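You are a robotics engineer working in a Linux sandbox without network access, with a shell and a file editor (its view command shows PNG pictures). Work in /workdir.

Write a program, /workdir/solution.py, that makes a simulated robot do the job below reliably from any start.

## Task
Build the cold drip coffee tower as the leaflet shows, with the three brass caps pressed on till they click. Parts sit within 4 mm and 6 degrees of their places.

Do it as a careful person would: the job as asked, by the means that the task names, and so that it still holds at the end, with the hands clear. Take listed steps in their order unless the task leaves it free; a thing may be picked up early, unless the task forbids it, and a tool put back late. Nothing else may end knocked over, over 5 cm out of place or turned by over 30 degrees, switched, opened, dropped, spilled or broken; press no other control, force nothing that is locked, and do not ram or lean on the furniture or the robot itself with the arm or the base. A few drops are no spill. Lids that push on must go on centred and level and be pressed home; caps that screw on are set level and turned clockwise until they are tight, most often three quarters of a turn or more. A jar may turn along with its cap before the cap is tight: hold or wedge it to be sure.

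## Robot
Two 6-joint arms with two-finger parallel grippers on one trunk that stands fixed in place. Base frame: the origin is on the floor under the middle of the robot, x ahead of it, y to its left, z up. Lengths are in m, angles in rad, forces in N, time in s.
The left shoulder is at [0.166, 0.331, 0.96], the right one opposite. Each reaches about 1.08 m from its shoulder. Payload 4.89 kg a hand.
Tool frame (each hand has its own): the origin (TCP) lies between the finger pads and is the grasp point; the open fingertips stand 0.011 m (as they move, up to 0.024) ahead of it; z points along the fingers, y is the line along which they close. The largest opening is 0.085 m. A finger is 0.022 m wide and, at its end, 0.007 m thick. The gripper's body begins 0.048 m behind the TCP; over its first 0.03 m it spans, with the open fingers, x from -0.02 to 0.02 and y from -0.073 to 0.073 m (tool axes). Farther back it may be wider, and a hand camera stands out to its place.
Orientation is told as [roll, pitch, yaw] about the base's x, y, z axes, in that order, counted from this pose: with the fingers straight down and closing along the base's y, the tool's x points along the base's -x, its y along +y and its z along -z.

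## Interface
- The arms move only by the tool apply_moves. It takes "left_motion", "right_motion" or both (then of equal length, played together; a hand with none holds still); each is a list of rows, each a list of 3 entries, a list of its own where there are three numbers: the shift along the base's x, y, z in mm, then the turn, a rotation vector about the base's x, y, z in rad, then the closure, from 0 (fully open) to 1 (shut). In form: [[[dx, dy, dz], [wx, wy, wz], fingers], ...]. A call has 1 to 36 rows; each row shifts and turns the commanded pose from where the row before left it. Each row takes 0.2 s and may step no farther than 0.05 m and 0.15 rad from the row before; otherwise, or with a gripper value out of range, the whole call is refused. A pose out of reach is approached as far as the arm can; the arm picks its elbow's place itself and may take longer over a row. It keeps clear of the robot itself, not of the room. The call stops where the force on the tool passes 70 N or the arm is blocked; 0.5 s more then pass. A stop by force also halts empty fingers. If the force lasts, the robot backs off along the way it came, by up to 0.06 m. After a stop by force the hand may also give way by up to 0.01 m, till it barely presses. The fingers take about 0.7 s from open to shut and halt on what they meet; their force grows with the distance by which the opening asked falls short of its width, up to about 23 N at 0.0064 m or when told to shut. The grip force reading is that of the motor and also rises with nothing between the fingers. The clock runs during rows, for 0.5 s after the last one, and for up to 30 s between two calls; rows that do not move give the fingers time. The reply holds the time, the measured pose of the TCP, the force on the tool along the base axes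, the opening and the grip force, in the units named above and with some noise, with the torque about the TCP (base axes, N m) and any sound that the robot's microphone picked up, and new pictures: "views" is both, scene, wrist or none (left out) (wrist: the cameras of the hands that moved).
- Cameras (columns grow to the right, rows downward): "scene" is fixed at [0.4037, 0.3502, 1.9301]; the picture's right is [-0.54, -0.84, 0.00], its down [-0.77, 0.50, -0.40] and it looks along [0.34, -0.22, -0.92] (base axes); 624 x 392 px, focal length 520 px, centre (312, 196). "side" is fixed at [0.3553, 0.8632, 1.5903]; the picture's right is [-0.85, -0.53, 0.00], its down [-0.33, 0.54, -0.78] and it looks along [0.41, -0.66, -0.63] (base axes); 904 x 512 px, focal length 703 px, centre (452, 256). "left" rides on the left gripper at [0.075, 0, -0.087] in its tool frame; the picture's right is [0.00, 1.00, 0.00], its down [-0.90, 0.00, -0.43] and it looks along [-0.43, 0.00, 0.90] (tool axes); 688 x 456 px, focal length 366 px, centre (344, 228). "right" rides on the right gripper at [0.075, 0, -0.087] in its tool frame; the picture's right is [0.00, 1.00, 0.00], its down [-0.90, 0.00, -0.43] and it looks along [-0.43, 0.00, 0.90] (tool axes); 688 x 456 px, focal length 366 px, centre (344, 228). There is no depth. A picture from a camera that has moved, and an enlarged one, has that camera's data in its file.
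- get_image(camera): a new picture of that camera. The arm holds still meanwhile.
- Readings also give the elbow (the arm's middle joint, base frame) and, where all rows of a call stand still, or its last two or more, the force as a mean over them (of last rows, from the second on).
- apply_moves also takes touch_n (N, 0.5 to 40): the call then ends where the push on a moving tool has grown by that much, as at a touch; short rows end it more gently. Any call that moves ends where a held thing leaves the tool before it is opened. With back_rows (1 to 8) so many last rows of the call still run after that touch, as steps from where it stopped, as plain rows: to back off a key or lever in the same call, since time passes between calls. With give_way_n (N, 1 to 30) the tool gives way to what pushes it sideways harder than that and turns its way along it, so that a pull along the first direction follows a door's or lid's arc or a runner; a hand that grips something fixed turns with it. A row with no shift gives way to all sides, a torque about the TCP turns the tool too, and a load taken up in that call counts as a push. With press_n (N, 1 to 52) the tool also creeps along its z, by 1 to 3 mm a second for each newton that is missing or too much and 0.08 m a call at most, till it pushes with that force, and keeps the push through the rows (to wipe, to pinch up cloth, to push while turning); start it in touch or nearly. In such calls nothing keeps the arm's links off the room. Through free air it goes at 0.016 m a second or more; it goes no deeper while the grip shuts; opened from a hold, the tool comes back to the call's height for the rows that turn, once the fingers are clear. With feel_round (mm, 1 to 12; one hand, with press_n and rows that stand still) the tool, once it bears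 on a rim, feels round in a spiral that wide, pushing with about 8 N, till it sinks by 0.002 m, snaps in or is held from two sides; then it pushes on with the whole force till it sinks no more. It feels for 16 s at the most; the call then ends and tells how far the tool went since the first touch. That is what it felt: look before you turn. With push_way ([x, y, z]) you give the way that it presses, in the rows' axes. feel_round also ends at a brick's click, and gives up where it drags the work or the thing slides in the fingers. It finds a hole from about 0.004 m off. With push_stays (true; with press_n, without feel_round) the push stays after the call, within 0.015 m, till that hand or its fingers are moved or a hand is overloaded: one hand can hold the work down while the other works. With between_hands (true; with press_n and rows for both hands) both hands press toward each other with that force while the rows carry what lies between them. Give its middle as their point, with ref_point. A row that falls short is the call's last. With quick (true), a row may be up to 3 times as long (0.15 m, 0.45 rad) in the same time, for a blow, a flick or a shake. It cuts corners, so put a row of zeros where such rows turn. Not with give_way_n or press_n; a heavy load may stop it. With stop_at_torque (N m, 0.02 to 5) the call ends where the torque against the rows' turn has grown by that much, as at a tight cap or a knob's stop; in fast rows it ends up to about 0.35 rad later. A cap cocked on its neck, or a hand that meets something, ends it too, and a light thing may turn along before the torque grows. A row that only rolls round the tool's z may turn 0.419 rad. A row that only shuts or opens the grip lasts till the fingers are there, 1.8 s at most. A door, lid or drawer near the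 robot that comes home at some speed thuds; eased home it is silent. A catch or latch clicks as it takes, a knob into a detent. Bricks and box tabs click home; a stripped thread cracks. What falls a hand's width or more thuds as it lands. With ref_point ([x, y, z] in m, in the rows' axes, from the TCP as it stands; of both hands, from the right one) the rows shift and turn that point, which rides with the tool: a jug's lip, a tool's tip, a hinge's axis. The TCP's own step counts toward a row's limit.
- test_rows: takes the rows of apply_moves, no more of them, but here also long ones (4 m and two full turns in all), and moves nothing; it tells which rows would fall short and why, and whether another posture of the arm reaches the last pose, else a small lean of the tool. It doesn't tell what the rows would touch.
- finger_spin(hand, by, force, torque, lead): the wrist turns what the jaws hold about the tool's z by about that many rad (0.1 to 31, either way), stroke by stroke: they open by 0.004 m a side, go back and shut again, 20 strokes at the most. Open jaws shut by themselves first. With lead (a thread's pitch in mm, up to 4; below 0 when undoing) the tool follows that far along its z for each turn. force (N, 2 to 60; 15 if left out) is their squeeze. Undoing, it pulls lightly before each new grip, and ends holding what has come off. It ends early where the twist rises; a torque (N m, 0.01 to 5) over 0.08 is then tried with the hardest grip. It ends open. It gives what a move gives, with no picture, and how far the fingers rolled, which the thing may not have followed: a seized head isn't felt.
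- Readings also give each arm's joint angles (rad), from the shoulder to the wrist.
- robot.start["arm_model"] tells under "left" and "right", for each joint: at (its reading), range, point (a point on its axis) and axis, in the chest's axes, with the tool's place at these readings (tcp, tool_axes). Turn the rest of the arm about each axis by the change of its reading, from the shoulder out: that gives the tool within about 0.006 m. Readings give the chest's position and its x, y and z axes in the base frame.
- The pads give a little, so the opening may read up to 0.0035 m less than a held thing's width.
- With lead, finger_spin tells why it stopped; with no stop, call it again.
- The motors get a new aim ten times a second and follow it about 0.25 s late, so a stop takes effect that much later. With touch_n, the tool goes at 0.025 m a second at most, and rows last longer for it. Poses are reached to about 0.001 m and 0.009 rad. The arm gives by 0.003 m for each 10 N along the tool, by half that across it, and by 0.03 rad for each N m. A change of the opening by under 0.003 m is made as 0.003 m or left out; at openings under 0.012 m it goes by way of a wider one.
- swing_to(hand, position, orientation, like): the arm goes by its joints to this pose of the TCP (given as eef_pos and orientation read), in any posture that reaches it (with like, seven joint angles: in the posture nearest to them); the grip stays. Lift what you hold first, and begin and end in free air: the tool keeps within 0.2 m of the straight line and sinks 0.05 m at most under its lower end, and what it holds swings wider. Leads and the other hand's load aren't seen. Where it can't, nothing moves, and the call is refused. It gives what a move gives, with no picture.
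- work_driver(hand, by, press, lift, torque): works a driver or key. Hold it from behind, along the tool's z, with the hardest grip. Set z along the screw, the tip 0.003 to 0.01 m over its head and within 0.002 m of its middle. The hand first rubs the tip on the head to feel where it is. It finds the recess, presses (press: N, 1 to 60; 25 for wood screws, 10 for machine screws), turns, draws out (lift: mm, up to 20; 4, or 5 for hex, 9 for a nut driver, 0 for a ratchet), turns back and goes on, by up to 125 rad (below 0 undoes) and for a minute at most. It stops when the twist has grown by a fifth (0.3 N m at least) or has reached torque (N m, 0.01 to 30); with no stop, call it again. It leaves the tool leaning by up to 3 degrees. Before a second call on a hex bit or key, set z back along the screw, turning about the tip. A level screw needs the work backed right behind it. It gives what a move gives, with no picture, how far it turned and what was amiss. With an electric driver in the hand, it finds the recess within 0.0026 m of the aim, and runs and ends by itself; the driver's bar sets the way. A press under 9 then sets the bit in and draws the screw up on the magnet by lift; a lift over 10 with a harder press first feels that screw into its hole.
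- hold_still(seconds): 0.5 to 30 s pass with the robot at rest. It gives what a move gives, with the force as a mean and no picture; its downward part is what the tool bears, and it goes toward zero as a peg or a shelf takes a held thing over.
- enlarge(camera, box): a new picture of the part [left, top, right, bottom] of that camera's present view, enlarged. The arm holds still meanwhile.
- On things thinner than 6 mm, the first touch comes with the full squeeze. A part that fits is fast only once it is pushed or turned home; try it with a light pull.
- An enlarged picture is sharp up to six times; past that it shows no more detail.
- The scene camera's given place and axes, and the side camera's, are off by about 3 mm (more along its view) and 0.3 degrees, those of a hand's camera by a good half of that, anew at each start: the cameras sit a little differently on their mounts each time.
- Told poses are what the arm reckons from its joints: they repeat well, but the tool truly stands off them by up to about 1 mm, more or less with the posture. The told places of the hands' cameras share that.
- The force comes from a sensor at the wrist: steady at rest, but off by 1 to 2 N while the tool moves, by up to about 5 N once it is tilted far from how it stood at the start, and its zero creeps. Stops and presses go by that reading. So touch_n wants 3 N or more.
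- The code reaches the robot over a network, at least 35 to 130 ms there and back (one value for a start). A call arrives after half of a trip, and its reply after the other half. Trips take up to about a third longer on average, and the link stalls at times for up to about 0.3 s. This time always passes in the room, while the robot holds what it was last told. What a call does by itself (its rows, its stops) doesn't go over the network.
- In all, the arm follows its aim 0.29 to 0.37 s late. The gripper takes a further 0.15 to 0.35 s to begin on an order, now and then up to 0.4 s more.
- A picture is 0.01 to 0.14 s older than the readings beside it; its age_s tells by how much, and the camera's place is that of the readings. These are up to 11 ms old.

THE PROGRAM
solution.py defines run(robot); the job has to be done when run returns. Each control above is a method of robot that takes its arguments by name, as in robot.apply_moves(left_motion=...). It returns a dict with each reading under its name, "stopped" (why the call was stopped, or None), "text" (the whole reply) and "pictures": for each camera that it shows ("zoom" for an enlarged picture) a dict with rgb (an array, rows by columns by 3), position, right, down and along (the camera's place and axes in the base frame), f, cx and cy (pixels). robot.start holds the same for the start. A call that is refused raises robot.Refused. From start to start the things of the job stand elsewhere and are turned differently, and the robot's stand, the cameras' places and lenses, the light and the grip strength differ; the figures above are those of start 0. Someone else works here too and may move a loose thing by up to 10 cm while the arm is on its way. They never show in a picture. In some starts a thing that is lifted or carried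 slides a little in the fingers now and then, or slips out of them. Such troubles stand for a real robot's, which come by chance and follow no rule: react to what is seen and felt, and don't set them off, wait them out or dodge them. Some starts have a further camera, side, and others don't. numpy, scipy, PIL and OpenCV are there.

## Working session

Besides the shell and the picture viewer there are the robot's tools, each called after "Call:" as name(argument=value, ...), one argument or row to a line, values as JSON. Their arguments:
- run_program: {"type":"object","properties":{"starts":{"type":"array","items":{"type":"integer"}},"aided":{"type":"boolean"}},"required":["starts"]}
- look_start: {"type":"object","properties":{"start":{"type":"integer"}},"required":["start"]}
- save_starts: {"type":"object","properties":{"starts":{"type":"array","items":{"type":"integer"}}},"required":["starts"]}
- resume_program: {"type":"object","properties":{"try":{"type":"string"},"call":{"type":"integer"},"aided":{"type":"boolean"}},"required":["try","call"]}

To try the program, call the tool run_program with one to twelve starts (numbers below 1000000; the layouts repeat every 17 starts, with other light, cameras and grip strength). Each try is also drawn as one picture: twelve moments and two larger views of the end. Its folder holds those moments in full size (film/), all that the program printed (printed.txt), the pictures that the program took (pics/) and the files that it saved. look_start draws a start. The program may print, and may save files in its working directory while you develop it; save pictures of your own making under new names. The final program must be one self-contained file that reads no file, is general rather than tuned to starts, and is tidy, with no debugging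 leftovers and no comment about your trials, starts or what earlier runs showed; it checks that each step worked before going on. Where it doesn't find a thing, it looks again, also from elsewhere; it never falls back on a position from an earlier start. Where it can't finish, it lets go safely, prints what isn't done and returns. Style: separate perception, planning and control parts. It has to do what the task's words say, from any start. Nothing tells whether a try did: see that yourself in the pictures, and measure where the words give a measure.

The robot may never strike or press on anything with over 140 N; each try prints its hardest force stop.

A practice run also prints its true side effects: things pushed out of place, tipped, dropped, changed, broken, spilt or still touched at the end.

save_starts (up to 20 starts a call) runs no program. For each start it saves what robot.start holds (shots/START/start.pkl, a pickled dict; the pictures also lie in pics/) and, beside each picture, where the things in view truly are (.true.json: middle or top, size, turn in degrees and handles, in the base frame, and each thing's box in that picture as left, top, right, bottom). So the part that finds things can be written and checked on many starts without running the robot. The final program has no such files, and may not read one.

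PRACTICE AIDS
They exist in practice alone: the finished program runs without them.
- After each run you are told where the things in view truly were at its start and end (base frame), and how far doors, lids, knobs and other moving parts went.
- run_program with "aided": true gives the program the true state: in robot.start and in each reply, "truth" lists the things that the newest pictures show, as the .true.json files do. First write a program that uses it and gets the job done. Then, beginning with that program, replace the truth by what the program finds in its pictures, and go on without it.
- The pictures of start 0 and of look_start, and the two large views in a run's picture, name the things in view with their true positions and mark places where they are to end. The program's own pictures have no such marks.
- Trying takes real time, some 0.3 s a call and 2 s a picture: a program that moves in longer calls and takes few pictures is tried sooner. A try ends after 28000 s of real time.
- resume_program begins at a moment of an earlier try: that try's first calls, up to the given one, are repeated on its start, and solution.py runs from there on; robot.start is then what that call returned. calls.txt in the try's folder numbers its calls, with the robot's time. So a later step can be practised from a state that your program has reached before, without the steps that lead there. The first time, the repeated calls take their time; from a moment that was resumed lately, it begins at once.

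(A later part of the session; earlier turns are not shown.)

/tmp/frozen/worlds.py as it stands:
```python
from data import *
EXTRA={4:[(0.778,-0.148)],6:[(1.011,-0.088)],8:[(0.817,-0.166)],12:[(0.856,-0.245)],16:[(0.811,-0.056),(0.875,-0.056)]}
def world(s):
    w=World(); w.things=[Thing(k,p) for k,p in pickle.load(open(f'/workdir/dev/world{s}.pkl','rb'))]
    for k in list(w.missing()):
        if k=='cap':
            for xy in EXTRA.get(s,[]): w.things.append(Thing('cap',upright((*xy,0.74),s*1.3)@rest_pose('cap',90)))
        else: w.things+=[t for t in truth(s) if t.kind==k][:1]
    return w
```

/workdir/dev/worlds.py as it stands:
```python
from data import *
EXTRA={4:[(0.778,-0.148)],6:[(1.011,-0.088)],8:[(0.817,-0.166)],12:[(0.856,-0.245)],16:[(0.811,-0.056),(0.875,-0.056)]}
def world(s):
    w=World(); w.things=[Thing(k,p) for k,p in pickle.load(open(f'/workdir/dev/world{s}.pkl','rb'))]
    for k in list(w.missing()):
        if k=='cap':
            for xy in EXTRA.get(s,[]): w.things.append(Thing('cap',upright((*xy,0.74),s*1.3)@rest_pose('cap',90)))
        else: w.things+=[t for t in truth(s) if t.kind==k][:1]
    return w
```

View /tmp/v.png

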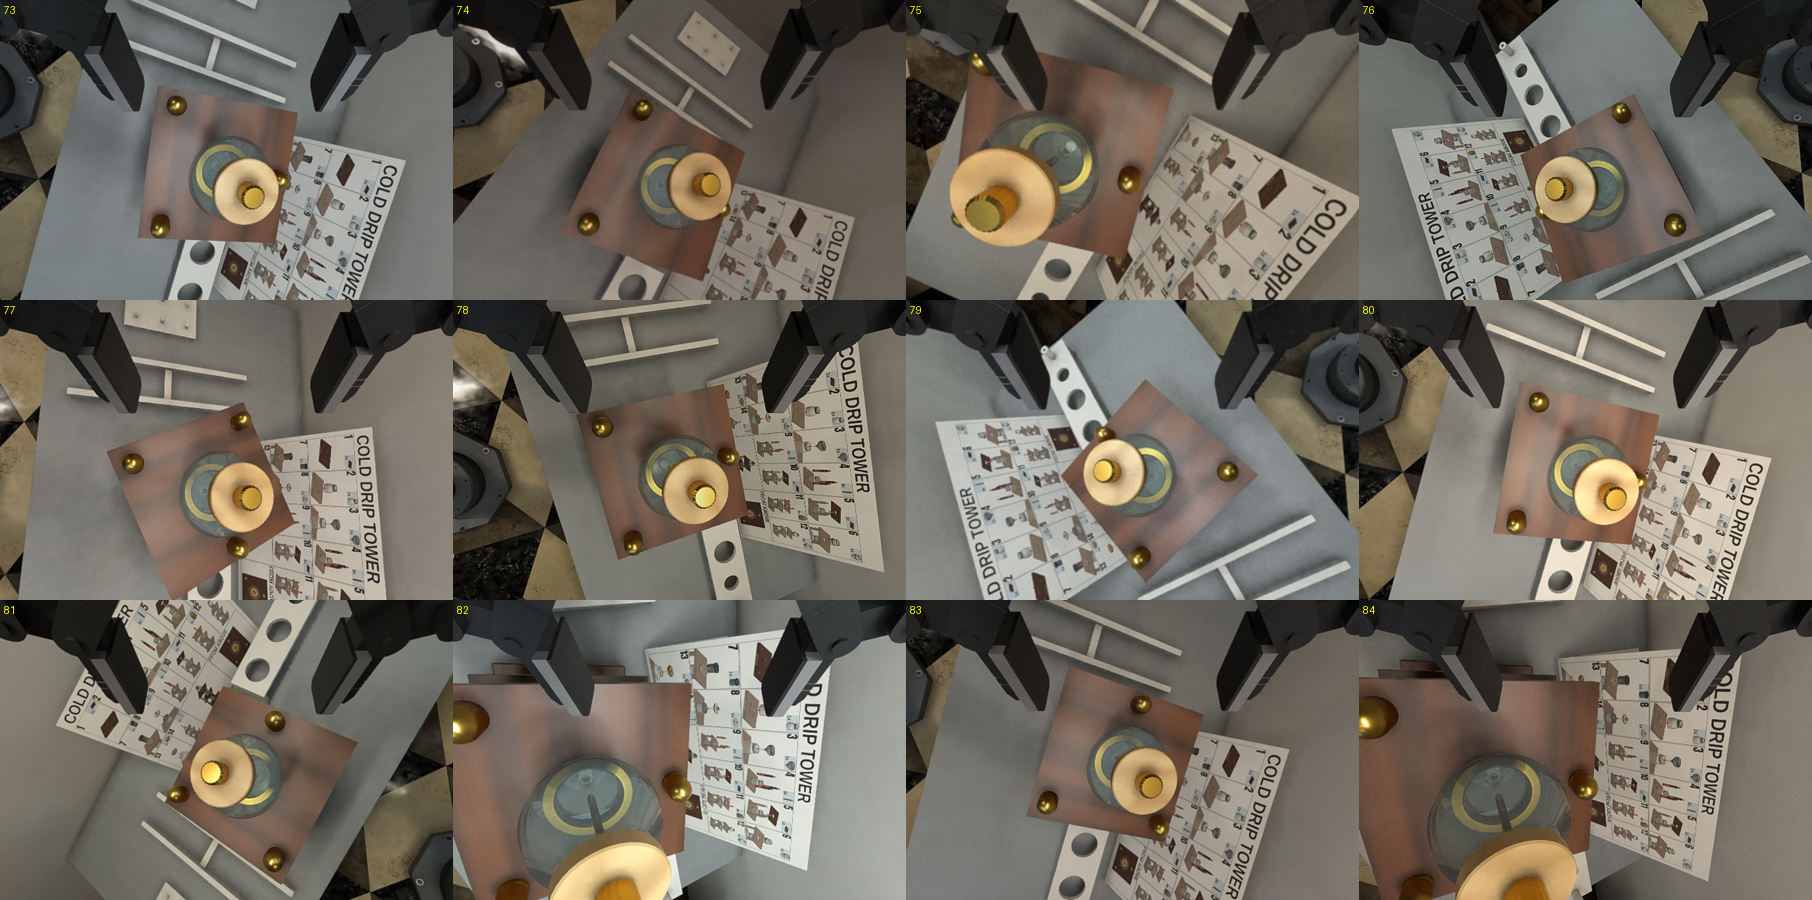

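```bash
cd /workdir && cat src/h_job.py
```

```text
def pointing_down(x, y, z, tilt=0.0):
    return frame((x, y, z)) @ turn(-Y * tilt) @ frame(rotation=FINGERS_DOWN)


WAITING = {"left": pointing_down(0.45, 0.6, 1.1), "right": pointing_down(0.45, -0.6, 1.1)}
OVERVIEWS = [{"left": pointing_down(0.7, 0.46, 1.08), "right": pointing_down(0.7, -0.42, 1.08)},
             {"left": pointing_down(0.72, 0.2, 1.08), "right": pointing_down(0.72, -0.16, 1.08)},
             {"left": pointing_down(0.85, 0.22, 1.08, 0.15), "right": pointing_down(0.87, -0.4, 1.06, 0.15)},
             {"left": pointing_down(0.6, 0.36, 1.02, 0.5), "right": pointing_down(0.62, -0.26, 1.0, 0.55)}]


class Pilot:
    """Leads the arms through free air, round all that is known."""

    def __init__(self, body, world):
        self.body, self.world = body, world

    def withdraw(self, hand):
        if apart(self.body.tool(hand), WAITING[hand]) > 20 * MM:
            self.travel(Arm(hand), Arm(hand).joints(WAITING[hand][None])[0], self.body.opening(hand))

    def reach(self, arm, tool, opening, load=None):
        """Brings a hand to a pose, with the other arm out of its way."""
        self.withdraw(HANDS[arm.hand == HANDS[0]])
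        self.travel(arm, arm.joints(tool[None])[0], opening, load)

    def travel(self, arm, joints, opening, load=None):
        present = self.body.arm(arm.hand)
        if present != arm:
            self.travel(present, present.threshold, self.body.opening(arm.hand))
            self.body.swing(arm)
        if load:
            skin = carry(inverse(load.hold), load.thing.shape.skin)
            router = Router(arm, self.world.without(load.thing), opening, skin)
        else:
            router = Router(arm, self.world.things + self.world.lost, opening)
            self.body.set_fingers(arm.hand, opening)
        corners = router.route(self.body.joints(arm.hand), joints)
        if corners is None:
            raise NoWay(f"no free way for the {arm.hand} hand")
        self.body.travel(arm, corners, 0.5 if load else 1.0)

    def look_at(self, points, distances=(0.26, 0.32), arms=ARMS, former_eyes=()):
        """A view of the points from wherever they show best; None if they can't be seen."""
        for arm, joints in plan_looks(self.world, points, distances, arms, former_eyes)[:4]:
            try:
                self.reach(arm, arm.poses(joints[None])[0], FULL_OPENING)
            except NoWay:
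                continue
            return self.body.look(arm.hand)[0]
        return None


# ============================================================================
# The job
# ============================================================================

class Scout:
    """Keeps the world model true: finds the things, and checks that they are where they are thought to be."""

    MOST_LOOKS = 40

    def __init__(self, pilot):
        self.pilot, self.body, self.world = pilot, pilot.body, pilot.world

    def survey(self):
        """Calibrates the cameras and finds the whole kit."""
        body, shots = self.body, {hand: [] for hand in HANDS}
        for hand in HANDS if self.world.things else ():
            self.pilot.withdraw(hand)
        for poses in [WAITING] + OVERVIEWS:
            body.go({hand: straight(body.tool(hand), poses[hand]) for hand in HANDS})
            if poses is WAITING:
                overview = body.overlook()
            for hand in HANDS:
                shots[hand].append(body.look(hand))
        views = []
        for hand in HANDS:
            body.mounts[hand] = calibrate_mount([view for view, _ in shots[hand][:3]])
            own = [view.taken_from(tool @ body.mounts[hand], view.blockers) for view, tool in shots[hand][1:]]
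            body.greys[hand] = table_grey(own, TABLE_HEIGHT)
            for view in own:
                view.grey = body.greys[hand]
            views += own
        overview.grey = body.greys["scene"] = table_grey([overview], TABLE_HEIGHT)
        self.find_kit(views, [overview])

    def look_at_thing(self, thing, former_eyes=()):
        distances = np.array([0.15, 0.2, 0.28]) + thing.shape.radius
        return self.pilot.look_at(all_points([thing]), distances, former_eyes=former_eyes)

    def find_kit(self, views, far_views):
        """Looks into the views, then at doubtful sightings and at unseen places, till nothing is missing."""
        world, hopes, checked = self.world, Hopes(Terrain([])), []
        for _ in range(self.MOST_LOOKS):
            finder = Finder(world, views, far_views, checked)
            doubtful = [sighting.thing for kind in world.missing() for sighting in finder.find(kind)]
            if not world.missing():
                return
            unchecked = [thing for thing in doubtful if not finder.was_checked(thing)]
            if unchecked:
                checked.append(unchecked[0].middle)
                view = self.look_at_thing(unchecked[0])
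            else:
                view = self.pilot.look_at(hopes.next_places(views, world.things))
            views += [view] * bool(view)
        raise Hopeless(f"not found: {', '.join(world.missing())}")

    def recover(self, lost):
        """Looks at unseen places and at whatever might be the lost thing, till it is found."""
        known = [thing for thing in self.world.things if not (lost.kind == "base" and thing.placed)]
        hunt, views = Hunt(lost.kind, known), []
        hopes = Hopes(hunt.terrain, [lost])
        for count in range(self.MOST_LOOKS):
            suspect = hunt.suspect(max(1.5 - 0.1 * count, 0.9))
            view = self.look_at_thing(*suspect) if suspect else self.pilot.look_at(hopes.next_places(views, known))
            if view:
                views.append(view)
                hunt.add(view)
                found = hunt.catch()
                if found:
                    self.world.lost.remove(lost)
                    self.world.things.append(found)
                    return
        raise Hopeless(f"the {lost.kind} is nowhere to be seen")

    def verify(self, thing, view=None):
        """Refines a thing's pose from the view or from a look of its own, and gives it up as lost if it isn't there."""
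        enough = 0.6 if thing.kind == "plate" else 0.45
        for look, least in ((lambda: view, enough), (lambda: self.look_at_thing(thing), 0.7 * enough)):
            view = look()
            if view:
                fit = EdgeFitter([thing], [view], self.world.without(thing)).fit(resting(thing, 1.5))
                if fit.support > least and fit.seen > 12:
                    thing.pose = fit.motion @ thing.pose
                    return
        if view and fit.seen > 12:
            self.world.lose(thing)
            raise Trouble(f"the {thing.kind} isn't in its place")


class Handler:
    """Picks things up and puts them down."""

    # Where a part that doesn't go in is tried next (mm): along the camera's view, which tells least, and across it.
    PROBES = [(0, 0), (0, 0), (3, 0), (-3, 0), (0, 3), (0, -3), (6, 0), (-6, 0), (4, 4), (-4, -4), (4, -4), (-4, 4)]

    def __init__(self, scout):
        self.scout, self.pilot, self.body, self.world = scout, scout.pilot, scout.body, scout.world
        self.load, self.replans = None, 0

    # --- Picking up

    def take(self, thing, transfer):
        """Takes hold of a thing; False if it lies otherwise than the transfer was planned for."""
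        access, hand, planned = transfer.pick, transfer.arm.hand, thing.pose
        start, others = shifted(access.tool, access.empty_way), self.world.without(thing)
        hidden = access.leeway and in_sight((start @ CAMERA_MOUNT)[:3, 3], all_points([thing]), others).mean() < 0.35
        view = self.scout.look_at_thing(thing) if hidden else None
        self.pilot.reach(transfer.arm, start, access.opening)
        sighting = confirm(thing, [view or self.body.look(hand)[0]], others)
        if sighting.merit < 0.5 and sighting.support < 0.55:
            self.world.lose(thing)
            raise Trouble(f"the {thing.kind} isn't where it was")
        shift, thing.pose = sighting.thing.middle - thing.middle, sighting.thing.pose
        turned, fussy = norm(turn_between(planned, thing.pose)) / DEG, self.replans < 2
        if norm(shift) > (1.5 if access.leeway and fussy else 5) * MM or turned > (8 if fussy else 22):
            self.replans += 1
            return False
        self.replans = 0
        tool = thing.pose @ inverse(planned) @ access.tool if turned < 8 else shifted(access.tool, shift)
        self.body.move(hand, shifted(tool, 0.8 * access.empty_way))
        try:
            self.body.feel_along(hand, tool, 18 if access.leeway else 7)
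            self.grasp(thing, transfer, sighting.support)
        except Trouble:
            self.let_go(hand, access.opening, shifted(tool, access.empty_way))
            self.world.lose(thing)
            raise
        return True

    def pick(self, thing, transfer):
        """Like take, and lifts the thing too."""
        if not self.take(thing, transfer):
            return False
        hand, lifted = transfer.arm.hand, shifted(thing.pose, transfer.pick.loaded_way)
        self.body.move(hand, lifted @ self.load.hold, 0.35)
        self.inspect_load()
        if lifted[2, 3] - thing.position[2] > 3 * MM:
            self.body.move(hand, shifted(self.body.tool(hand), Z * (lifted[2, 3] - thing.position[2])), 0.35)
        return True

    def grasp(self, thing, transfer, support):
        """Shuts the fingers on a thing whose edges have shown with this support."""
        hand, meant = transfer.arm.hand, transfer.pick.meant
        view, tool = self.body.look(hand)
        fit = EdgeFitter([thing], [view], self.world.without(thing)).fit(resting(thing, 1.2))
        if fit.seen > 30 and fit.support < 0.45 * support:
            raise Trouble(f"the {thing.kind} isn't between the fingers")
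        self.body.sounds.clear()
        self.body.set_fingers(hand, 0)
        if abs(self.body.opening(hand) - transfer.grip.width + 1 * MM) > 4 * MM:
            raise Trouble(f"the fingers didn't shut on the {thing.kind} as they should")
        # The pads square the thing up; only its offsets within their plane remain.
        seen, contact = inverse(tool) @ fit.motion @ thing.pose, Z * 10 * MM
        twist = np.r_[carry(seen @ inverse(meant), contact) - contact, turn_between(meant, seen)] * [1, 0, 1, 0, 1, 0]
        hold = inverse(twisted(meant, twist, contact))
        illusion = fit_illusion(thing.moved(fit.motion), view, self.world.without(thing))
        thing.pose = tool @ inverse(hold)
        seeming_shift = illusion.motion[:3, 3] @ tool[:3, :3]
        self.load = Load(thing, transfer.arm, transfer.grip, hold, illusion.support, seeming_shift)

    def holds(self):
        return self.body.opening(self.load.arm.hand) > 2.5 * MM and not self.body.slipped

    def inspect_load(self):
        """Measures how the thing sits in the hand; gives the view and the tool's pose in the thing's frame."""
        load, thing = self.load, self.load.thing
        view, tool = self.body.look(load.arm.hand)
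        if not self.holds():
            raise Trouble(f"the {thing.kind} slipped out of the hand")
        illusion = tool[:3, :3] @ load.illusion
        thing.pose = shifted(tool @ inverse(load.hold), illusion)
        opening = self.body.opening(load.arm.hand)
        fit, slid = fit_in_hand(thing, tool, opening, view, self.world.without(thing), load.support)
        thing.pose = shifted(fit.motion @ thing.pose, -illusion)
        load.in_doubt = fit.support < (0.3 if abs(opening - load.grip.width) < 5 * MM else 0.6) * load.support
        if load.in_doubt:
            raise Trouble(f"it doesn't show how the {thing.kind} sits in the hand")
        hold = inverse(thing.pose) @ tool
        if slid:
            if apart(hold, load.hold) > 2 * MM or norm(turn_between(hold, load.hold)) > 2 * DEG:
                load.grip = Grip(hold, opening + 0.5 * MM)
            load.hold, load.support = hold, fit.support
        return view, hold

    # --- Putting down

    def let_go(self, hand, opening, clear):
        self.body.set_fingers(hand, opening)
        self.body.move(hand, clear, 0.4)

    def aligned(self, target, hold):
        """The tool's pose, turned no more than needed, that brings the held thing to the target."""
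        if self.load.thing.kind != "plate":
            off = inverse(target) @ self.body.tool(self.load.arm.hand) @ inverse(hold)
            target = target @ turn(Z * np.arctan2(off[1, 0] - off[0, 1], off[0, 0] + off[1, 1]))
        return target @ hold

    def lower(self, tool, depth, force=5):
        """Lowers the hand to the tool's pose till it touches; tells how far above that pose it stopped."""
        hand = self.load.arm.hand
        heights = [self.body.tool(hand)[2, 3] - tool[2, 3]]
        while heights[-1] > -7 * MM:
            delicate = heights[-1] < 7 * MM or heights[-1] > depth - 6 * MM
            heights.append(heights[-1] - (1.3 if delicate else 4) * MM)
        self.body.push(hand, [shifted(tool, Z * height) for height in heights], force)
        if not self.holds():
            raise Trouble(f"the {self.load.thing.kind} slipped out of the hand")
        return self.body.tool(hand)[2, 3] - tool[2, 3]

    def insert(self, aim, depth):
        """Lowers the held thing into the pose that `aim` finds in a view, and gives that; None if it has slid."""
        hand, kind, grip = self.load.arm.hand, self.load.thing.kind, self.load.grip
        # Round parts that have gone in a good way find the rest by themselves.
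        low_enough = {"plate": 5 * MM, "carafe": 2.5 * MM}.get(kind, max(4 * MM, depth - 8 * MM))
        for along, across in np.array(self.PROBES) * MM:
            for _ in range(3):
                view, hold = self.inspect_load()
                if self.load.grip is not grip:
                    return None
                target = aim(view)
                tool = self.aligned(target, hold)
                tool = shifted(tool, along * unit(np.cross(tool[:3, 1], Z)) + across * tool[:3, 1])
                present = self.body.tool(hand)
                far = norm((tool - present)[:2, 3]) > 7 * MM or norm(turn_between(tool, present)) > 5 * DEG
                self.body.move(hand, shifted(tool, Z * (depth + (12 if far else 6) * MM)), 0.3)
                if not far:
                    break
            height = self.lower(tool, depth)
            if 2.5 * MM < height < depth - 6 * MM:
                height = self.lower(tool, depth, 10)
            if height < low_enough:
                return target
            self.body.move(hand, shifted(self.body.tool(hand), Z * (depth + 10 * MM - height)), 0.3)
        raise Trouble(f"the {kind} doesn't go in")

    def press_home(self):
        """Presses the held cap down, ever harder, till it is heard to click; tells whether it was."""
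        for force in (18, 26, 34, 40):
            if not self.body.clicked:
                self.body.press_down(self.load.arm.hand, force)
        return self.body.clicked

    def seat(self, target, depth, aim=None):
        """Takes the held thing into its place; gives the hand's access and the thing's pose there."""
        load, thing = self.load, self.load.thing
        for _ in range(4):
            access = plan_putting(load, target, depth, self.world.without(thing))
            if not access:
                break
            self.pilot.reach(load.arm, shifted(access.tool, access.loaded_way), load.grip.width, load)
            self.body.sounds.clear()
            pose = self.insert(aim or (lambda view: target), depth)
            if pose is not None:
                return access, pose
        raise Trouble(f"the {thing.kind} can't be put there as it is held")

    def leave(self, access, pose):
        """Lets the seated thing go, and checks that it stays."""
        thing, hand = self.load.thing, self.load.arm.hand
        sunk = (pose @ self.load.hold - self.body.tool(hand))[2, 3]
        thing.pose, self.load = pose, None
        # Fingers that have slid down the thing may lie on what bears it, and would drag that along.
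        if sunk > 1.5 * MM:
            self.let_go(hand, access.opening, shifted(self.body.tool(hand), Z * (sunk + 1.5 * MM)))
        self.let_go(hand, access.opening, shifted(self.body.tool(hand), access.empty_way))
        self.scout.verify(thing, self.body.look(hand)[0])

    def put(self, target, depth):
        self.leave(*self.seat(target, depth))

    def empty_hand(self):
        """Puts a thing that is still held aside, or gives one up as lost that has fallen."""
        load, thing, hand = self.load, self.load.thing, self.load.arm.hand
        others = self.world.without(thing)
        self.body.stand(hand, 4)
        if self.holds():
            tipped = (table_places(thing.kind, lean, others) for lean in (0, 90, 55))
            places = (place for place in itertools.chain(parking_places(thing.kind, others), *tipped)
                      if not load.in_doubt and plan_putting(load, *place, others))
            for place in itertools.islice(places, load.parkings_tried, 3):
                load.parkings_tried += 1
                return self.put(*place)
            self.set_down_anyhow()
        tool = self.body.tool(hand)
        opening, way = plan_leaving(load, tool, others)
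        thing.pose, self.load = tool @ inverse(load.hold), None
        self.world.lose(thing)
        self.let_go(hand, opening, shifted(tool, way))

    def set_down_anyhow(self):
        """Lowers the held thing onto a free place till it or the hand touches."""
        load, hand = self.load, self.load.arm.hand
        for low in plan_setting_down(load, self.body.tool(hand), self.world.without(load.thing))[:4]:
            try:
                self.pilot.reach(load.arm, shifted(low, 0.07 * Z), load.grip.width, load)
            except NoWay:
                continue
            self.body.push(hand, straight(self.body.tool(hand), shifted(low, -0.04 * Z), 0.12), 5)
            return


class Job:
    """Follows the leaflet, and takes stock after whatever goes wrong."""

    MOST_ATTEMPTS, MOST_PRESSINGS = 18, 3

    def __init__(self, robot):
        self.body, self.world = Body(robot), World()
        self.pilot = Pilot(self.body, self.world)
        self.scout = Scout(self.pilot)
        self.handler = Handler(self.scout)
        self.built, self.steps = {}, leaflet_steps(Thing("base", np.eye(4)))
        self.clicked, self.pressings, self.attempts = set(), Counter(), Counter()

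    def aim(self, step, view):
        """The step's target as a view of the hand shows it; a plate hides too much of its posts for that."""
        whole, bearers = fit_bearers(step, self.built, view, self.world.things)
        if whole.seen > 40 and whole.support < 0.15:
            raise Trouble("the tower isn't where it was")
        return step.target(self.built if step.kind == "plate" else bearers)

    def check_storey(self, arms=ARMS):
        """Looks at the parts that have been built in since the last plate."""
        newest_first = reversed(self.built.values())
        parts = list(itertools.takewhile(lambda part: part.kind not in ("plate", "base"), newest_first))
        tops = np.vstack([carry(part.pose, circle(5 * MM, part.shape.high[2], 4)) for part in parts])
        view = self.pilot.look_at(tops, (0.24, 0.3), arms)
        for part in parts:
            self.scout.verify(part, view)

    def check_carafe(self, step):
        """Strikes the carafe off the list again if it is off the middle of its ring, which leaves it much play."""
        carafe = self.built[step.name]
        view = self.pilot.look_at(all_points([carafe]), (0.28, 0.33))
        for part in (self.built["base"], carafe):
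            self.scout.verify(part, view)
        if not self.sits(step, carafe, step.target(self.built)):
            self.built.pop(step.name).placed = False

    def sits(self, step, thing, target):
        """Whether a part is in its place."""
        if step.kind == "cap":
            return step in self.clicked and apart(thing.pose, target) < 10 * MM
        askew = norm(turn_between(thing.pose, target)) if step.kind == "plate" else lean_of(thing.pose)
        return apart(thing.pose, target) < (2.6 if step.kind == "carafe" else 3.2) * MM and askew < 2.5 * DEG

    def fit_part(self, step):
        """Brings a part one transfer nearer to its place in the tower."""
        target, depth = step.target(self.built), step.depth * MM
        thing = min(self.world.all(step.kind, placed=False),
                    key=lambda each: (apart(each.pose, target) > 40 * MM, each.middle[0]))
        if self.sits(step, thing, target):
            thing.placed, self.built[step.name] = True, thing
            return
        plan = plan_transfers(thing, self.world.without(thing), target, depth)
        transfer = plan[0] if plan else plan_righting(thing, self.world.without(thing))
        if not transfer:
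            self.world.lose(thing)
            raise Trouble(f"no way to get at the {step.kind}")
        if len(plan) == 1 and step.kind == "plate":
            self.check_storey([transfer.arm])
            target = step.target(self.built)
        if step.kind == "cap" and len(plan) == 1 and apart(thing.pose, target) < 4 * MM:
            if self.handler.take(thing, transfer):
                self.settle(step, thing, transfer.pick, target)
        elif self.handler.pick(thing, transfer):
            if len(plan) == 1:
                self.settle(step, thing, *self.handler.seat(target, depth, partial(self.aim, step)))
            else:
                self.handler.put(transfer.target, transfer.depth)

    def settle(self, step, thing, access, pose):
        """Finishes a step whose part the hand holds in its place; a cap that doesn't click is pressed anew later."""
        if step.kind == "cap":
            self.pressings[step] += 1
            if self.handler.press_home():
                self.clicked.add(step)
        if step.kind != "cap" or step in self.clicked or self.pressings[step] >= self.MOST_PRESSINGS:
            thing.placed, self.built[step.name] = True, thing
        self.handler.leave(access, pose)
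        if step.kind == "carafe" and self.attempts[1] < 6:
            self.check_carafe(step)

    def clear_the_way(self):
        """Parks the parts that would be hard to get at once the tower has grown."""
        built, loose = dict(self.built), [thing for thing in self.world.things if not thing.placed]
        for step in self.steps_left():
            target = step.target(built)
            thing = min((each for each in loose if each.kind == step.kind), key=lambda each: each.middle[0])
            loose.remove(thing)
            later = loose + list(built.values())
            if norm((thing.middle - built["base"].middle)[:2]) < 0.3 and step.kind != "plate":
                cost = pick_cost(thing, later)
                if cost > GOOD_TRANSFER - 1 and pick_cost(thing, self.world.without(thing)) < cost - 1:
                    for _ in range(3):
                        plan = plan_transfers(thing, self.world.without(thing), target, step.depth * MM, later)
                        if plan and self.handler.pick(thing, plan[0]):
                            self.handler.put(plan[0].target, plan[0].depth)
                            break
            built[step.name] = Thing(step.kind, target)

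    def steps_left(self):
        return [step for step in self.steps if step.name not in self.built]

    def take_stock(self):
        """Empties the hand, finds what is missing, and strikes what has left the tower off the list."""
        if self.handler.load:
            self.handler.empty_hand()
            for base in self.world.all("base"):
                self.scout.verify(base)
        while self.world.lost:
            self.scout.recover(self.world.lost[-1])
        if self.world.missing():
            self.scout.survey()
        base, former = self.world.all("base")[0], self.built.get("base")
        self.built = {name: part for name, part in self.built.items() if part in self.world.things}
        if base is not former:
            for part in self.built.values():
                part.pose = base.pose @ inverse(former.pose) @ part.pose
            base.placed, self.built, self.steps = True, {"base": base, **self.built}, leaflet_steps(base)

    def build(self):
        while self.attempts[len(self.built)] < self.MOST_ATTEMPTS:
            self.attempts[len(self.built)] += 1
            try:
                self.take_stock()
                if not self.steps_left():
                    return self.check_storey()
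                step = self.steps_left()[0]
                if step is self.steps[2]:
                    self.clear_the_way()
                if self.attempts[len(self.built)] % 4 == 3:
                    for name in step.bearers:
                        self.scout.verify(self.built[name])
                self.fit_part(step)
            except Trouble as trouble:
                print(f"Setback: {trouble}")
        raise Hopeless("too many setbacks")

    def finish(self):
        """Puts down what is still held, and takes the hands clear."""
        actions = [self.handler.empty_hand] if self.handler.load else []
        for action in actions + [partial(self.pilot.withdraw, hand) for hand in HANDS]:
            try:
                action()
            except Trouble as trouble:
                print(f"Setback: {trouble}")


def run(robot):
    job = Job(robot)
    try:
        job.build()
    except Hopeless as reason:
        print(f"Giving up: {reason}.  Not done: {', '.join(step.name for step in job.steps_left()) or 'the check'}.")
    for step in job.steps:
        if step.kind == "cap" and step.name in job.built and step not in job.clicked:
            print(f"Not sure to be done: {step.name} wasn't heard to click.")
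    job.finish()
```

```bash
cd /workdir && python dev/build.py && wc -l solution.py && awk 'length>120' solution.py | wc -l && grep -n -i -E "debug|TODO|start [0-9]|trial|run [0-9]|open\(|pickle|truth|imwrite|\.save" solution.py; python -c "import ast;ast.parse(open('solution.py').read())" && cat src/a_geometry.py src/g_control.py; cat dev/dbg.py
```

```text
2826 solution.py
0
889:    def trials(self, freedom, searched, step):
897:        _, amounts = self.search(start, freedom, self.trials(freedom, searched, step), step)
1251:    trials = fitter.trials(wide, 3, 2.5 * MM)
1252:    starts = sorted(slides(thing, tool, opening), key=lambda start: -fitter.search(start, wide, trials, 2.5 * MM)[0])
1536:        trials = guesses[:, None] + changes
1537:        trials[:, ::2, 3:5] = unit(trials[:, ::2, 3:5]) * norm(guesses[:, None, None, 3:5])
1538:        scores = self.scores(trials.reshape(-1, 6), self.clues, spread, 128 if spread == 1 else 64).reshape(-1, tries)
1540:        trials, scores = trials[rows, leaders], scores[rows, leaders]
1541:        scores = self.plausible(trials.reshape(-1, 6), scores.ravel()).reshape(scores.shape)
1542:        return trials[rows[:, 0], scores.argmax(1)], scores.max(1)
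2059:            trials = way[-1] + self.chance.normal(0, 7 * MM, (80, 6)) / self.LEVERS
2060:            trials = np.vstack([way[-1], trials[~np.isnan(self.arm.joints(self.arm.poses(trials))[:, 0])]])
2061:            rooms = np.min([self.room(trials), self.room((trials + way[-1]) / 2), np.full(len(trials), 12 * MM)], 0)
2062:            way.append(trials[np.argmax(rooms + 0.15 * self.arm.poses(trials)[:, 2, 3])])
"""Builds the cold drip coffee tower with two arms.

The parts of this file: geometry, models (of the kit, the table and the robot),
perception, planning, control and the job itself.  Lengths are in metres, tables
of shapes in millimetres, and poses are 4 x 4 matrices in the robot's base frame.
"""
import itertools
from collections import Counter
from dataclasses import dataclass
from functools import cache, cached_property, partial

import cv2
import numpy as np
from scipy import ndimage
from scipy.sparse.csgraph import dijkstra
from scipy.spatial.transform import Rotation

# ============================================================================
# Geometry
# ============================================================================

MM = 0.001
DEG = np.pi / 180
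X, Y, Z = np.eye(3)
HANDS = ("left", "right")


def frame(position=(0, 0, 0), rotation=np.eye(3)):
    pose = np.eye(4)
    pose[:3, :3], pose[:3, 3] = rotation, position
    return pose


def turn(vector):
    """The pose that turns about the origin by a rotation vector."""
    return frame(rotation=Rotation.from_rotvec(vector).as_matrix())


def upright(position, yaw=0.0):
    return frame(position) @ turn(Z * yaw)


def inverse(pose):
    return np.linalg.inv(pose)


def carry(pose, points):
    return np.asarray(points) @ pose[:3, :3].T + pose[:3, 3]


def shifted(pose, shift):
    return frame(shift) @ pose


def twisted(pose, twist, pivot):
    """The pose after a shift twist[:3] and a turn twist[3:] about the pivot."""
    return frame(pivot + twist[:3]) @ turn(twist[3:]) @ frame(-pivot) @ pose


def turn_between(first, second):
    return Rotation.from_matrix(second[:3, :3] @ first[:3, :3].T).as_rotvec()


def blend(first, second, share):
    twist = np.r_[second[:3, 3] - first[:3, 3], turn_between(first, second)]
    return twisted(first, share * twist, first[:3, 3])


def norm(vectors):
    return np.sqrt(np.sum(np.square(vectors), axis=-1))


def unit(vectors):
    return vectors / np.maximum(norm(vectors), 1e-12)[..., None]


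def apart(first, second):
    """The distance between two poses' origins."""
    return norm(first[:3, 3] - second[:3, 3])


def yaw_of(pose):
    return np.arctan2(pose[1, 0], pose[0, 0])


def lean_of(pose):
    return np.arccos(np.clip(pose[2, 2], -1, 1))


def circle(radius, height, count, phase=0.5):
    angles = (np.arange(count) + phase) * 2 * np.pi / count
    return np.c_[radius * np.cos(angles), radius * np.sin(angles), np.full(count, height)]


def grid(*axes):
    return np.stack(np.meshgrid(*axes, indexing="ij"), -1).reshape(-1, len(axes))


def steps(reach, step):
    count = int(round(reach / step))
    return np.arange(-count, count + 1) * step




# ============================================================================
# Control
# ============================================================================

class Trouble(Exception):
    """Something didn't go as planned; the job takes stock and tries again."""


class NoWay(Trouble):
    """There is no free way for an arm; it hasn't moved."""


class Hopeless(Exception):
    """The job can't be finished."""


MOST_ROWS, ROW_SHIFT, ROW_TURN = 36, 0.044, 0.13


def eased(length):
    """Shares of a way that would take `length` rows at full speed, with a gentle start and end."""
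    for count in itertools.count(1):
        speeds = np.minimum(np.minimum(np.arange(count), np.arange(count)[::-1]) / 2.5 + 0.2, 1)
        if speeds.sum() >= length:
            return np.cumsum(speeds) / speeds.sum()


def straight(start, end, pace=1.0):
    length = max(apart(start, end) / ROW_SHIFT, norm(turn_between(start, end)) / ROW_TURN)
    return [blend(start, end, share) for share in eased(length / pace)]


def swept(arm, start, end, pace):
    """The tool's poses, row by row, while the joints go evenly from start to end."""
    joints = np.linspace(start, end, 60)
    poses = arm.poses(joints)
    turns = Rotation.from_matrix(poses[1:, :3, :3] @ poses[:-1, :3, :3].transpose(0, 2, 1)).magnitude()
    rows = np.max([norm(np.diff(poses[:, :3, 3], axis=0)) / ROW_SHIFT, turns / ROW_TURN,
                   np.abs(np.diff(joints, axis=0)).max(1) / 0.2], 0)
    marks = np.r_[0, np.cumsum(rows + 1e-9)]
    shares = np.interp(eased(marks[-1] / pace) * marks[-1], marks, np.linspace(0, 1, len(marks)))
    return list(arm.poses(start + shares[:, None] * (end - start)))


class Body:
    """The robot: its readings, its moves and its pictures."""

    def __init__(self, robot):
        self.robot, self.reading = robot, robot.start
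        self.closures = {hand: 1 - min(self.opening(hand) / FULL_OPENING, 1) for hand in HANDS}
        self.mounts, self.greys = dict.fromkeys(HANDS, CAMERA_MOUNT), {}
        self.slipped, self.sounds = False, []

    def tool(self, hand):
        rotation = Rotation.from_euler("xyz", self.reading[f"{hand}_orientation"]).as_matrix()
        return frame(self.reading[f"{hand}_eef_pos"], rotation @ FINGERS_DOWN)

    def joints(self, hand):
        return np.delete(self.reading[f"{hand}_joint angles"], 2)

    def arm(self, hand):
        return Arm(hand, bool(self.joints(hand)[4] < 0))

    def opening(self, hand):
        return self.reading[f"{hand}_grip_width"]

    @property
    def clicked(self):
        return bool({"click", "snap"} & set(self.sounds))

    def call(self, control, **arguments):
        try:
            reply = getattr(self.robot, control)(**arguments)
        except self.robot.Refused as refusal:
            raise Trouble(f"the robot refused a move ({refusal})") from None
        self.reading = {**self.reading, **reply}
        self.sounds += reply.get("heard", "").replace(",", " ").split()
        self.slipped |= "left the tool" in (reply["stopped"] or "")
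        return reply

    def follow(self, paths, **options):
        """Leads each hand through its poses, one a row; tells why the move was stopped, if it was."""
        count = max(map(len, paths.values()))
        for rows in np.array_split(np.arange(count), -(-count // MOST_ROWS)):
            motions = {}
            for hand, path in paths.items():
                poses = [self.tool(hand)] + [path[min(row, len(path) - 1)] for row in rows]
                motions[f"{hand}_motion"] = [
                    [((after - before)[:3, 3] / MM).tolist(), turn_between(before, after).tolist(), self.closures[hand]]
                    for before, after in zip(poses, poses[1:])]
            stopped = self.call("apply_moves", **motions, **options)["stopped"]
            if stopped:
                return stopped
        return None

    def go(self, paths, **options):
        """Like follow, for moves that must arrive."""
        stopped = self.follow(paths, **options)
        for hand, path in paths.items():
            if stopped or apart(self.tool(hand), path[-1]) > 6 * MM:
                raise Trouble(f"the {hand} hand didn't arrive ({stopped})")

    def move(self, hand, pose, pace=0.5):
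        self.go({hand: straight(self.tool(hand), pose, pace)})

    def feel_along(self, hand, pose, force):
        """Goes slowly straight to a pose, and gives up at a touch."""
        start = self.tool(hand)
        count = int(apart(start, pose) / (4.5 * MM)) + 2
        self.go({hand: [blend(start, pose, share) for share in np.linspace(0, 1, count)[1:]]}, touch_n=force)

    def push(self, hand, path, force):
        """Follows a path till the hand pushes with this force, and eases off again."""
        if not self.follow({hand: path}, touch_n=force) and apart(self.tool(hand), path[-1]) > 2 * MM:
            self.follow({hand: [shifted(self.tool(hand), (self.tool(hand) - path[-1])[:3, 3])]})

    def press_down(self, hand, force):
        depths = np.linspace(0, 5 + 0.8 * force, 30)[1:] * MM
        self.push(hand, [shifted(self.tool(hand), -Z * depth) for depth in depths], force)

    def travel(self, arm, corners, pace):
        path = []
        for start, end in zip(corners, corners[1:]):
            leg = swept(arm, start, end, pace)
            if path and len(path + leg) > MOST_ROWS:
                self.go({arm.hand: path})
                path = []
            path += leg
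        self.go({arm.hand: path})

    def swing(self, arm):
        """Swings an arm's wrist over, into the posture of this one."""
        pose = arm.poses(arm.threshold[None])[0]
        angles = Rotation.from_matrix(pose[:3, :3] @ FINGERS_DOWN).as_euler("xyz")
        self.call("swing_to", hand=arm.hand, position=pose[:3, 3].tolist(), orientation=angles.tolist(),
                  like=np.insert(arm.threshold, 2, 0).tolist())
        if self.arm(arm.hand) != arm:
            raise Trouble(f"the {arm.hand} wrist didn't swing over")

    def stand(self, hand, rows=1, **options):
        motion = [[[0, 0, 0], [0, 0, 0], self.closures[hand]]] * rows
        return self.call("apply_moves", **{f"{hand}_motion": motion}, **options)

    def set_fingers(self, hand, opening):
        closure = float(np.clip(1 - opening / FULL_OPENING, 0, 1))
        if abs(closure - self.closures[hand]) > 0.01:
            self.closures[hand] = closure
            self.stand(hand)
            self.slipped = False

    def seen_tool(self, hand, picture):
        """The tool's pose for a picture of its camera, whose axes are told more finely than the tool's own."""
        axes = np.c_[picture["right"], picture["down"], picture["along"]] @ CAMERA_MOUNT[:3, :3].T
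        return frame(self.tool(hand)[:3, 3], Rotation.from_matrix(axes).as_matrix())

    def hand_balls(self, hand, tool):
        return placed_balls(tool[None], hand_balls(min(round(self.opening(hand), 3), FULL_OPENING)))[0]

    def look(self, hand):
        """A view from a hand's camera, and the tool's pose in it."""
        picture = self.stand(hand, views="wrist")["pictures"][hand]
        tool = self.seen_tool(hand, picture)
        return View(picture, tool @ self.mounts[hand], self.hand_balls(hand, tool)[:-3], self.greys.get(hand)), tool

    def overlook(self):
        """A view from the fixed camera."""
        picture = self.call("get_image", camera="scene")["pictures"]["scene"]
        camera = frame(picture["position"], np.c_[picture["right"], picture["down"], picture["along"]])
        balls = [self.hand_balls(hand, self.tool(hand)) for hand in HANDS]
        balls += [self.arm(hand).balls(self.joints(hand)[None])[0] for hand in HANDS]
        return View(picture, camera, np.vstack(balls), self.greys.get("scene"))
# ---- development wrapper (never part of the final file)
import time, pickle, traceback, os, re
_L=open('log.txt','w'); _S=dict(n=0,truth=None,t=0,job=None,recs=[],t0=time.time(),c0=time.process_time())
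np.set_printoptions(precision=1,suppress=True,linewidth=200)
def log(*a): print(*a,file=_L,flush=True)
_NAMES={'tower base':'base','tower plate':'plate','drip funnel':'funnel','coffee chamber':'chamber','filter sieve':'sieve','drip spreader':'spreader','water globe':'globe','globe stopper':'stopper'}
def _wrap(cls,name,before=None,after=None):
    f=getattr(cls,name) if cls else globals()[name]
    def g(*a,**k):
        if before: before(*a,**k)
        r=f(*a,**k)
        if after: after(r,*a,**k)
        return r
    setattr(cls,name,g) if cls else globals().__setitem__(name,g)
def _call(r,self,control,**k):
    _S['n']+=1; _S['t']=r.get('t',_S['t'])
    for c,pic in r.get('pictures',{}).items(): _S['truth']=r.get('truth'); _S[c]=_S.get(c,0)+1; pic['name']='%s%d'%(c,_S[c])
    if control in('get_image','enlarge','test_rows'): return
    h='left' if 'left_motion' in k else 'right'
    extra={a:b for a,b in r.items() if not re.match('left|right|chest|t$|text|pictures|stopped|truth',a)}
    if r['stopped'] or extra or 'press_n' in k: log('    #%d t=%.0f'%(_S['n'],_S['t']),{a:b for a,b in k.items() if 'motion' not in a},'|',(r['stopped'] or '').split(';')[0].replace('the force on the tool changed by as much as was asked','touch'),extra,'F',r.get(h+'_force'),'z %.1f'%(r[h+'_eef_pos'][2]/MM))
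_wrap(Body,'call',after=_call)
def _true(th):
    T=_S['truth']; T=T['things'] if isinstance(T,dict) else T or []
    c=[t for t in T if _NAMES.get(t['name'],t['name'])==th.kind]
    if not c: return ''
    t=min(c,key=lambda t:norm(np.array(t['centre'])-th.middle)); 
    return 'err %s tilt %s'%((th.middle-t['centre'])/MM,t['tilt'])
def _show(tag,r,parts,v,others,pivot):
    p=parts[-1]; q=p.moved(r.motion)
    log('     ',tag,v.picture.get('name'),p.kind,len(parts),'d',(carry(r.motion,pivot)-pivot)/MM,'w%.1f'%(norm(turn_between(np.eye(4),r.motion))/DEG),'sup %.2f n %d'%(r.support,r.seen),'lean %.1f'%(lean_of(q.pose)/DEG),_true(q))
    _S['recs'].append(dict(tag=tag,name=v.picture.get('name'),camera=v.camera,blockers=v.blockers,grey=v.grey,parts=[(t.kind,t.pose) for t in parts],others=[(t.kind,t.pose) for t in others],motion=r.motion,truth=_S['truth']))
import sys
def _fit(r,self,freedom,*a,**k):
    who=sys._getframe(2).f_code.co_name
    if who in('grasp','verify','fit_bearers','fit_illusion'): _show(who,r,self.parts,self.views[0],self.others,freedom.pivot)
_wrap(EdgeFitter,'fit',after=_fit)
_wrap(None,'fit_in_hand',after=lambda r,th,tool,o,v,others,usual: _show('SLID' if r[1] else 'hand',r[0],[th],v,others,th.position))
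def _conf(r,th,views,others,*a):
    if sys._getframe(2).f_code.co_name=='take': _show('pre c%.2f'%r.colour,Fit(r.thing.pose@inverse(th.pose),r.support),[th],views[0],others,th.middle)
    elif _S['job'].built: log('      sight',th.kind,r.thing.middle/MM,'lean %.0f yaw %.0f sup %.2f col %.2f ov %.2f'%(lean_of(r.thing.pose)/DEG,np.arctan2(*r.thing.pose[1::-1,2])/DEG,r.support,r.colour,r.overlap),_true(r.thing))
_wrap(None,'confirm',after=_conf)
def _tilt(g):
    z=g.hold[:3,2]; x=g.hold[:3,0]; return 'E' if abs(g.hold[2,1])>.9 else round(np.degrees(np.arctan2(-x[2],-z[2])))
def _desc(p): return '+'.join(f'{x.arm.hand[0]}{"F"*x.arm.flipped}{_tilt(x.grip)}/h{x.grip.hold[2,3]/MM:.0f}/{x.cost:.1f}' for x in p) or 'FAIL'
_wrap(None,'plan_transfers',after=lambda r,th,*a,**k: log('  plan',th.kind,th.middle/MM,_desc(r)))
def _step(self,step):
    log('STEP',step.name,'#%d t=%.0f real=%.0f cpu=%.0f'%(_S['n'],_S['t'],time.time()-_S['t0'],time.process_time()-_S['c0']))
    pickle.dump(dict(things=[(t.kind,t.pose,t.placed) for t in self.world.things],built={k:self.world.things.index(v) for k,v in self.built.items() if v in self.world.things},mounts=self.body.mounts,greys=self.body.greys,closures=self.body.closures),open('state%03d.pkl'%_S['n'],'wb'))
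    pickle.dump(_S['recs'],open('recs.pkl','wb'))
_wrap(Job,'fit_part',before=_step)
_wrap(Handler,'lower',after=lambda r,self,*a,**k: log('    lowered to %.1f'%(r/MM),'lateral',(self.body.tool(self.load.arm.hand)-a[0])[:2,3]/MM))
_wrap(Pilot,'look_at',after=lambda r,self,p,*a,**k: log('  look',p.mean(0)/MM,len(p),r and (r.picture['name'],r.eye/MM),self.world.missing()))
_wrap(Body,'set_fingers',after=lambda r,self,h,o: o==0 and log('    shut #%d'%_S['n'],self.opening(h)/MM,self.reading[h+'_grasp_force']))
_wrap(Trouble,'__init__',before=lambda self,*a: log('  !! #%d'%_S['n'],*a))
_wrap(Job,'__init__',after=lambda r,self,robot: _S.update(job=self))
def _vrec(v): return dict(name=v.picture.get('name'),camera=v.camera,blockers=v.blockers,grey=v.grey)
def _truths(kinds):
    T=_S['truth']; T=T['things'] if isinstance(T,dict) else T or []
    return [t for t in T if _NAMES.get(t['name'],t['name']) in kinds]
_recover=Scout.recover
def _recover2(self,lost):
    w=self.world; n=_S['n']; rec=_S['rec']=dict(things=[(t.kind,t.pose) for t in w.things],lost={lost.kind:[lost.pose]},far=[],views=[],truth=[],missing={lost.kind:1})
    before=list(w.things); c0=time.process_time()
    try: _recover(self,lost)
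    finally:
        rec['found']=[(t.kind,t.pose) for t in w.things if t not in before]; pickle.dump(rec,open('search%03d.pkl'%n,'wb'))
        loose={(tuple(t['centre']),t['tilt']) for t in rec['truth'] if all(norm(b.middle-t['centre'])>12*MM for b in before if b.kind==lost.kind)}
        log('  SEARCH',n,lost.kind,'from',lost.middle/MM,'looks',len(rec['views']),'cpu %.0f'%(time.process_time()-c0),'found',[(Thing(k,p).middle/MM,round(lean_of(p)/DEG)) for k,p in rec['found']],'truth',list(loose)[:3])
Scout.recover=_recover2
def _added(r,self,view):
    _S['rec']['views'].append(_vrec(view)); _S['rec']['truth']+=_truths([self.kind])
    for g in self.guesses[:1]:
        e=np.hstack([c.rate(self.kind,g[None,:3],self.axes(g[None]),1,128) for c in self.clues])
        log('      best',g[:3]/MM,'lean %.0f'%(norm(g[3:5])/DEG),' '.join('%.0f(%.0f)'%(100*a,10*b) for a,b in e.T if b>.2))
_wrap(Hunt,'add',after=_added)
def _noway0(r,th,others):
    if not r:
        j=_S['job']; st=j.steps_left()[0]
        pickle.dump(dict(kind=th.kind,pose=th.pose,others=[(t.kind,t.pose) for t in others],target=st.target(j.built),depth=st.depth*MM),open('noway%03d.pkl'%_S['n'],'wb'))
    else: log('  righting',_desc([r]),'lean %.0f'%(lean_of(r.target)/DEG))
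_wrap(None,'plan_righting',after=_noway0)
RESUME=None
def _resume(self):
    j=_S['job']; s=pickle.load(open(RESUME,'rb')); self.world.things[:]=[Thing(*t) for t in s['things']]
    j.built.update({k:self.world.things[i] for k,i in s['built'].items()}); self.body.mounts,self.body.greys,self.body.closures=s['mounts'],s['greys'],s['closures']
_run=run
def run(robot):
    if RESUME: Scout.survey=_resume
    try: _run(robot)
    except Exception: traceback.print_exc(limit=-4); traceback.print_exc(file=_L)
    log('END #%d t=%.0f real=%.0f cpu=%.0f'%(_S['n'],_S['t'],time.time()-_S['t0'],time.process_time()-_S['c0']))
    pickle.dump(_S['recs'],open('recs.pkl','wb'))
    print('built',len(_S['job'].built)-1,'t=%.0f'%_S['t'])
```

```bash
cd /workdir && cat /tmp/l2.py; grep -h -v -E "ok" /tmp/l2_0.txt /tmp/l2_1.txt | head; tail -5 /tmp/l2_0.txt
```

```text
"""rehearsal of the job's planning on made-up layouts"""
import sys,time,io,contextlib; sys.path.insert(0,'/workdir/dev')
from worlds import *
import sol
np.set_printoptions(precision=3,suppress=True,linewidth=220)
LOOSE=('carafe','sieve','spreader','stopper','cap','chamber')
def made_up(seed):
    R=np.random.default_rng(seed); w=world(int(R.choice([0,1,2,3,7,10]))); y0=w.all('glass rack')[0].position[1]
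    fixed=[t for t in w.things if t.kind not in LOOSE+('base',)]
    def gap(t,o): return min(distance_to(o,carry(t.pose,t.shape.skin),.2).min(),.2) if o else .2
    while True:
        b=Thing('base',upright((R.uniform(.79,.93),y0+R.uniform(.29,.34),.74),(R.choice([0,-90,-90,180,90])+R.uniform(-16,16))*DEG))
        if gap(b,[t for t in fixed if t.kind!='leaflet'])>6*MM and gap(b,w.all('leaflet'))>2*MM: break
    out=fixed+[b]; rack=w.all('glass rack')[0]; kinds=['carafe','sieve','spreader','stopper','cap','cap','cap']
    if R.random()<.65: kinds.insert(0,'chamber')
    else: out.append(Thing('chamber',rack.pose@frame(np.array(RACK_SLOTS['chamber'])*MM)))
    for k in kinds:
        while True:
            x=R.uniform(.64,1.1)
            if x>.9 and R.random()<.5: continue
            t=Thing(k,upright((x,y0+R.uniform(-.2,.42),.74),R.uniform(0,6.3))@rest_pose(k,{'cap':90,'chamber':75}.get(k,0)))
            P=carry(t.pose,t.shape.skin); Q=carry(inverse(rack.pose),P)
            if P[:,0].min()<.605 or np.any((abs(Q[:,0])<.063)&(abs(Q[:,1])<.169)): continue
            lf=w.all('leaflet')[0]; F=carry(lf.pose,lf.shape.box)[:,:2]
            if np.any(np.all((P[:,:2]>F.min(0)-.018)&(P[:,:2]<F.max(0)+.018),1)): continue
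            if gap(t,[o for o in out if o is not rack])>19*MM and all(norm((t.middle-o.middle)[:2])>.1 for o in (b,)): break
        out.append(t)
    return out
class Fake:
    def __init__(s): s.j={h:Arm(h).joints(WAITING[h][None])[0] for h in HANDS}; s.o=dict.fromkeys(HANDS,FULL_OPENING); s.sounds=[]; s.slipped=False
    def joints(s,h): return s.j[h]
    def arm(s,h): return Arm(h,bool(s.j[h][4]<0))
    def tool(s,h): return s.arm(h).poses(s.j[h][None])[0]
    def opening(s,h): return s.o[h]
    def set_fingers(s,h,o): s.o[h]=o
    def travel(s,arm,corners,pace): s.j[arm.hand]=corners[-1]
    def swing(s,arm): s.j[arm.hand]=arm.threshold
    def move(s,h,p,pace=1):
        j=s.arm(h).joints(p[None])[0]
        if np.isnan(j[0]): raise Trouble('out of reach')
        s.j[h]=j
    def look(s,h): return True,s.tool(h)
    def stand(s,*a,**k): pass
def rehearse(things,log):
    J=Job.__new__(Job); J.body,J.world=Fake(),World(things); J.pilot=Pilot(J.body,J.world); J.scout=Scout(J.pilot); H=J.handler=Handler(J.scout); B=J.body
    J.built,J.steps={},leaflet_steps(Thing('base',np.eye(4))); J.clicked,J.pressings,J.attempts=set(),Counter(),Counter(); J.MOST_ATTEMPTS=4
    J.scout.verify=lambda *a,**k:None
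    def recover(lost): J.world.lost.remove(lost); J.world.things.append(lost)
    J.scout.recover=recover
    def take(t,tr):
        a=tr.pick; J.pilot.reach(tr.arm,shifted(a.tool,a.empty_way),a.opening); B.move(tr.arm.hand,a.tool); B.o[tr.arm.hand]=tr.grip.width
        t.pose=a.tool@a.meant; H.load=Load(t,tr.arm,tr.grip,inverse(a.meant),1,np.zeros(3))
        if a.leeway or tr.cost>7: log.append('%s%s %.1f'%(t.kind,'*'*bool(a.leeway),tr.cost))
        return True
    H.take=take; H.inspect_load=lambda:setattr(H.load.thing,'pose',B.tool(H.load.arm.hand)@inverse(H.load.hold)); H.press_home=lambda:True
    def insert(aim,depth):
        T=H.target; B.move(H.load.arm.hand,H.aligned(T,H.load.hold)); return T
    seat=H.seat
    def seat2(T,*a): H.target=T; return seat(T,*a)
    H.insert,H.seat=insert,seat2
    buf=io.StringIO()
    with contextlib.redirect_stdout(buf):
        try: J.build(); ok='ok'
        except Hopeless as e:
            st=J.steps_left()[0]; y0=J.world.all('glass rack')[0].position[1]
            ok='FAIL '+st.name+str([t.middle[:2]-[0,y0] for t in J.world.things+J.world.lost if t.kind==st.kind and not t.placed])
        J.finish()
    return ok,sorted(set(buf.getvalue().replace('Setback: ','').splitlines()))
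if __name__=='__main__':
    for seed in eval(sys.argv[1]):
        T=made_up(seed); b=[t for t in T if t.kind=='base'][0]; log=[]; t0=time.time()
        try: r=rehearse(T,log)
        except Exception as e:
            import traceback; r=('CRASH',traceback.format_exc(limit=-3))
        print(seed,b.position[:2],round(yaw_of(b.pose)/DEG),'%.0fs'%(time.time()-t0),*r,log,flush=True)
68 [ 0.909 -0.008] -86 27s FAIL upper plate[array([0.75 , 0.552])] [] []
63 [ 0.929 -0.032] -90 30s FAIL upper plate[array([0.75 , 0.552])] [] []
70 [0.891 0.076] -75 43s ok [] []
72 [0.791 0.023] 78 45s ok [] []
74 [0.863 0.143] 95 49s ok [] []
76 [0.801 0.075] -75 33s ok [] []
78 [ 0.842 -0.061] -96 49s ok [] []
```

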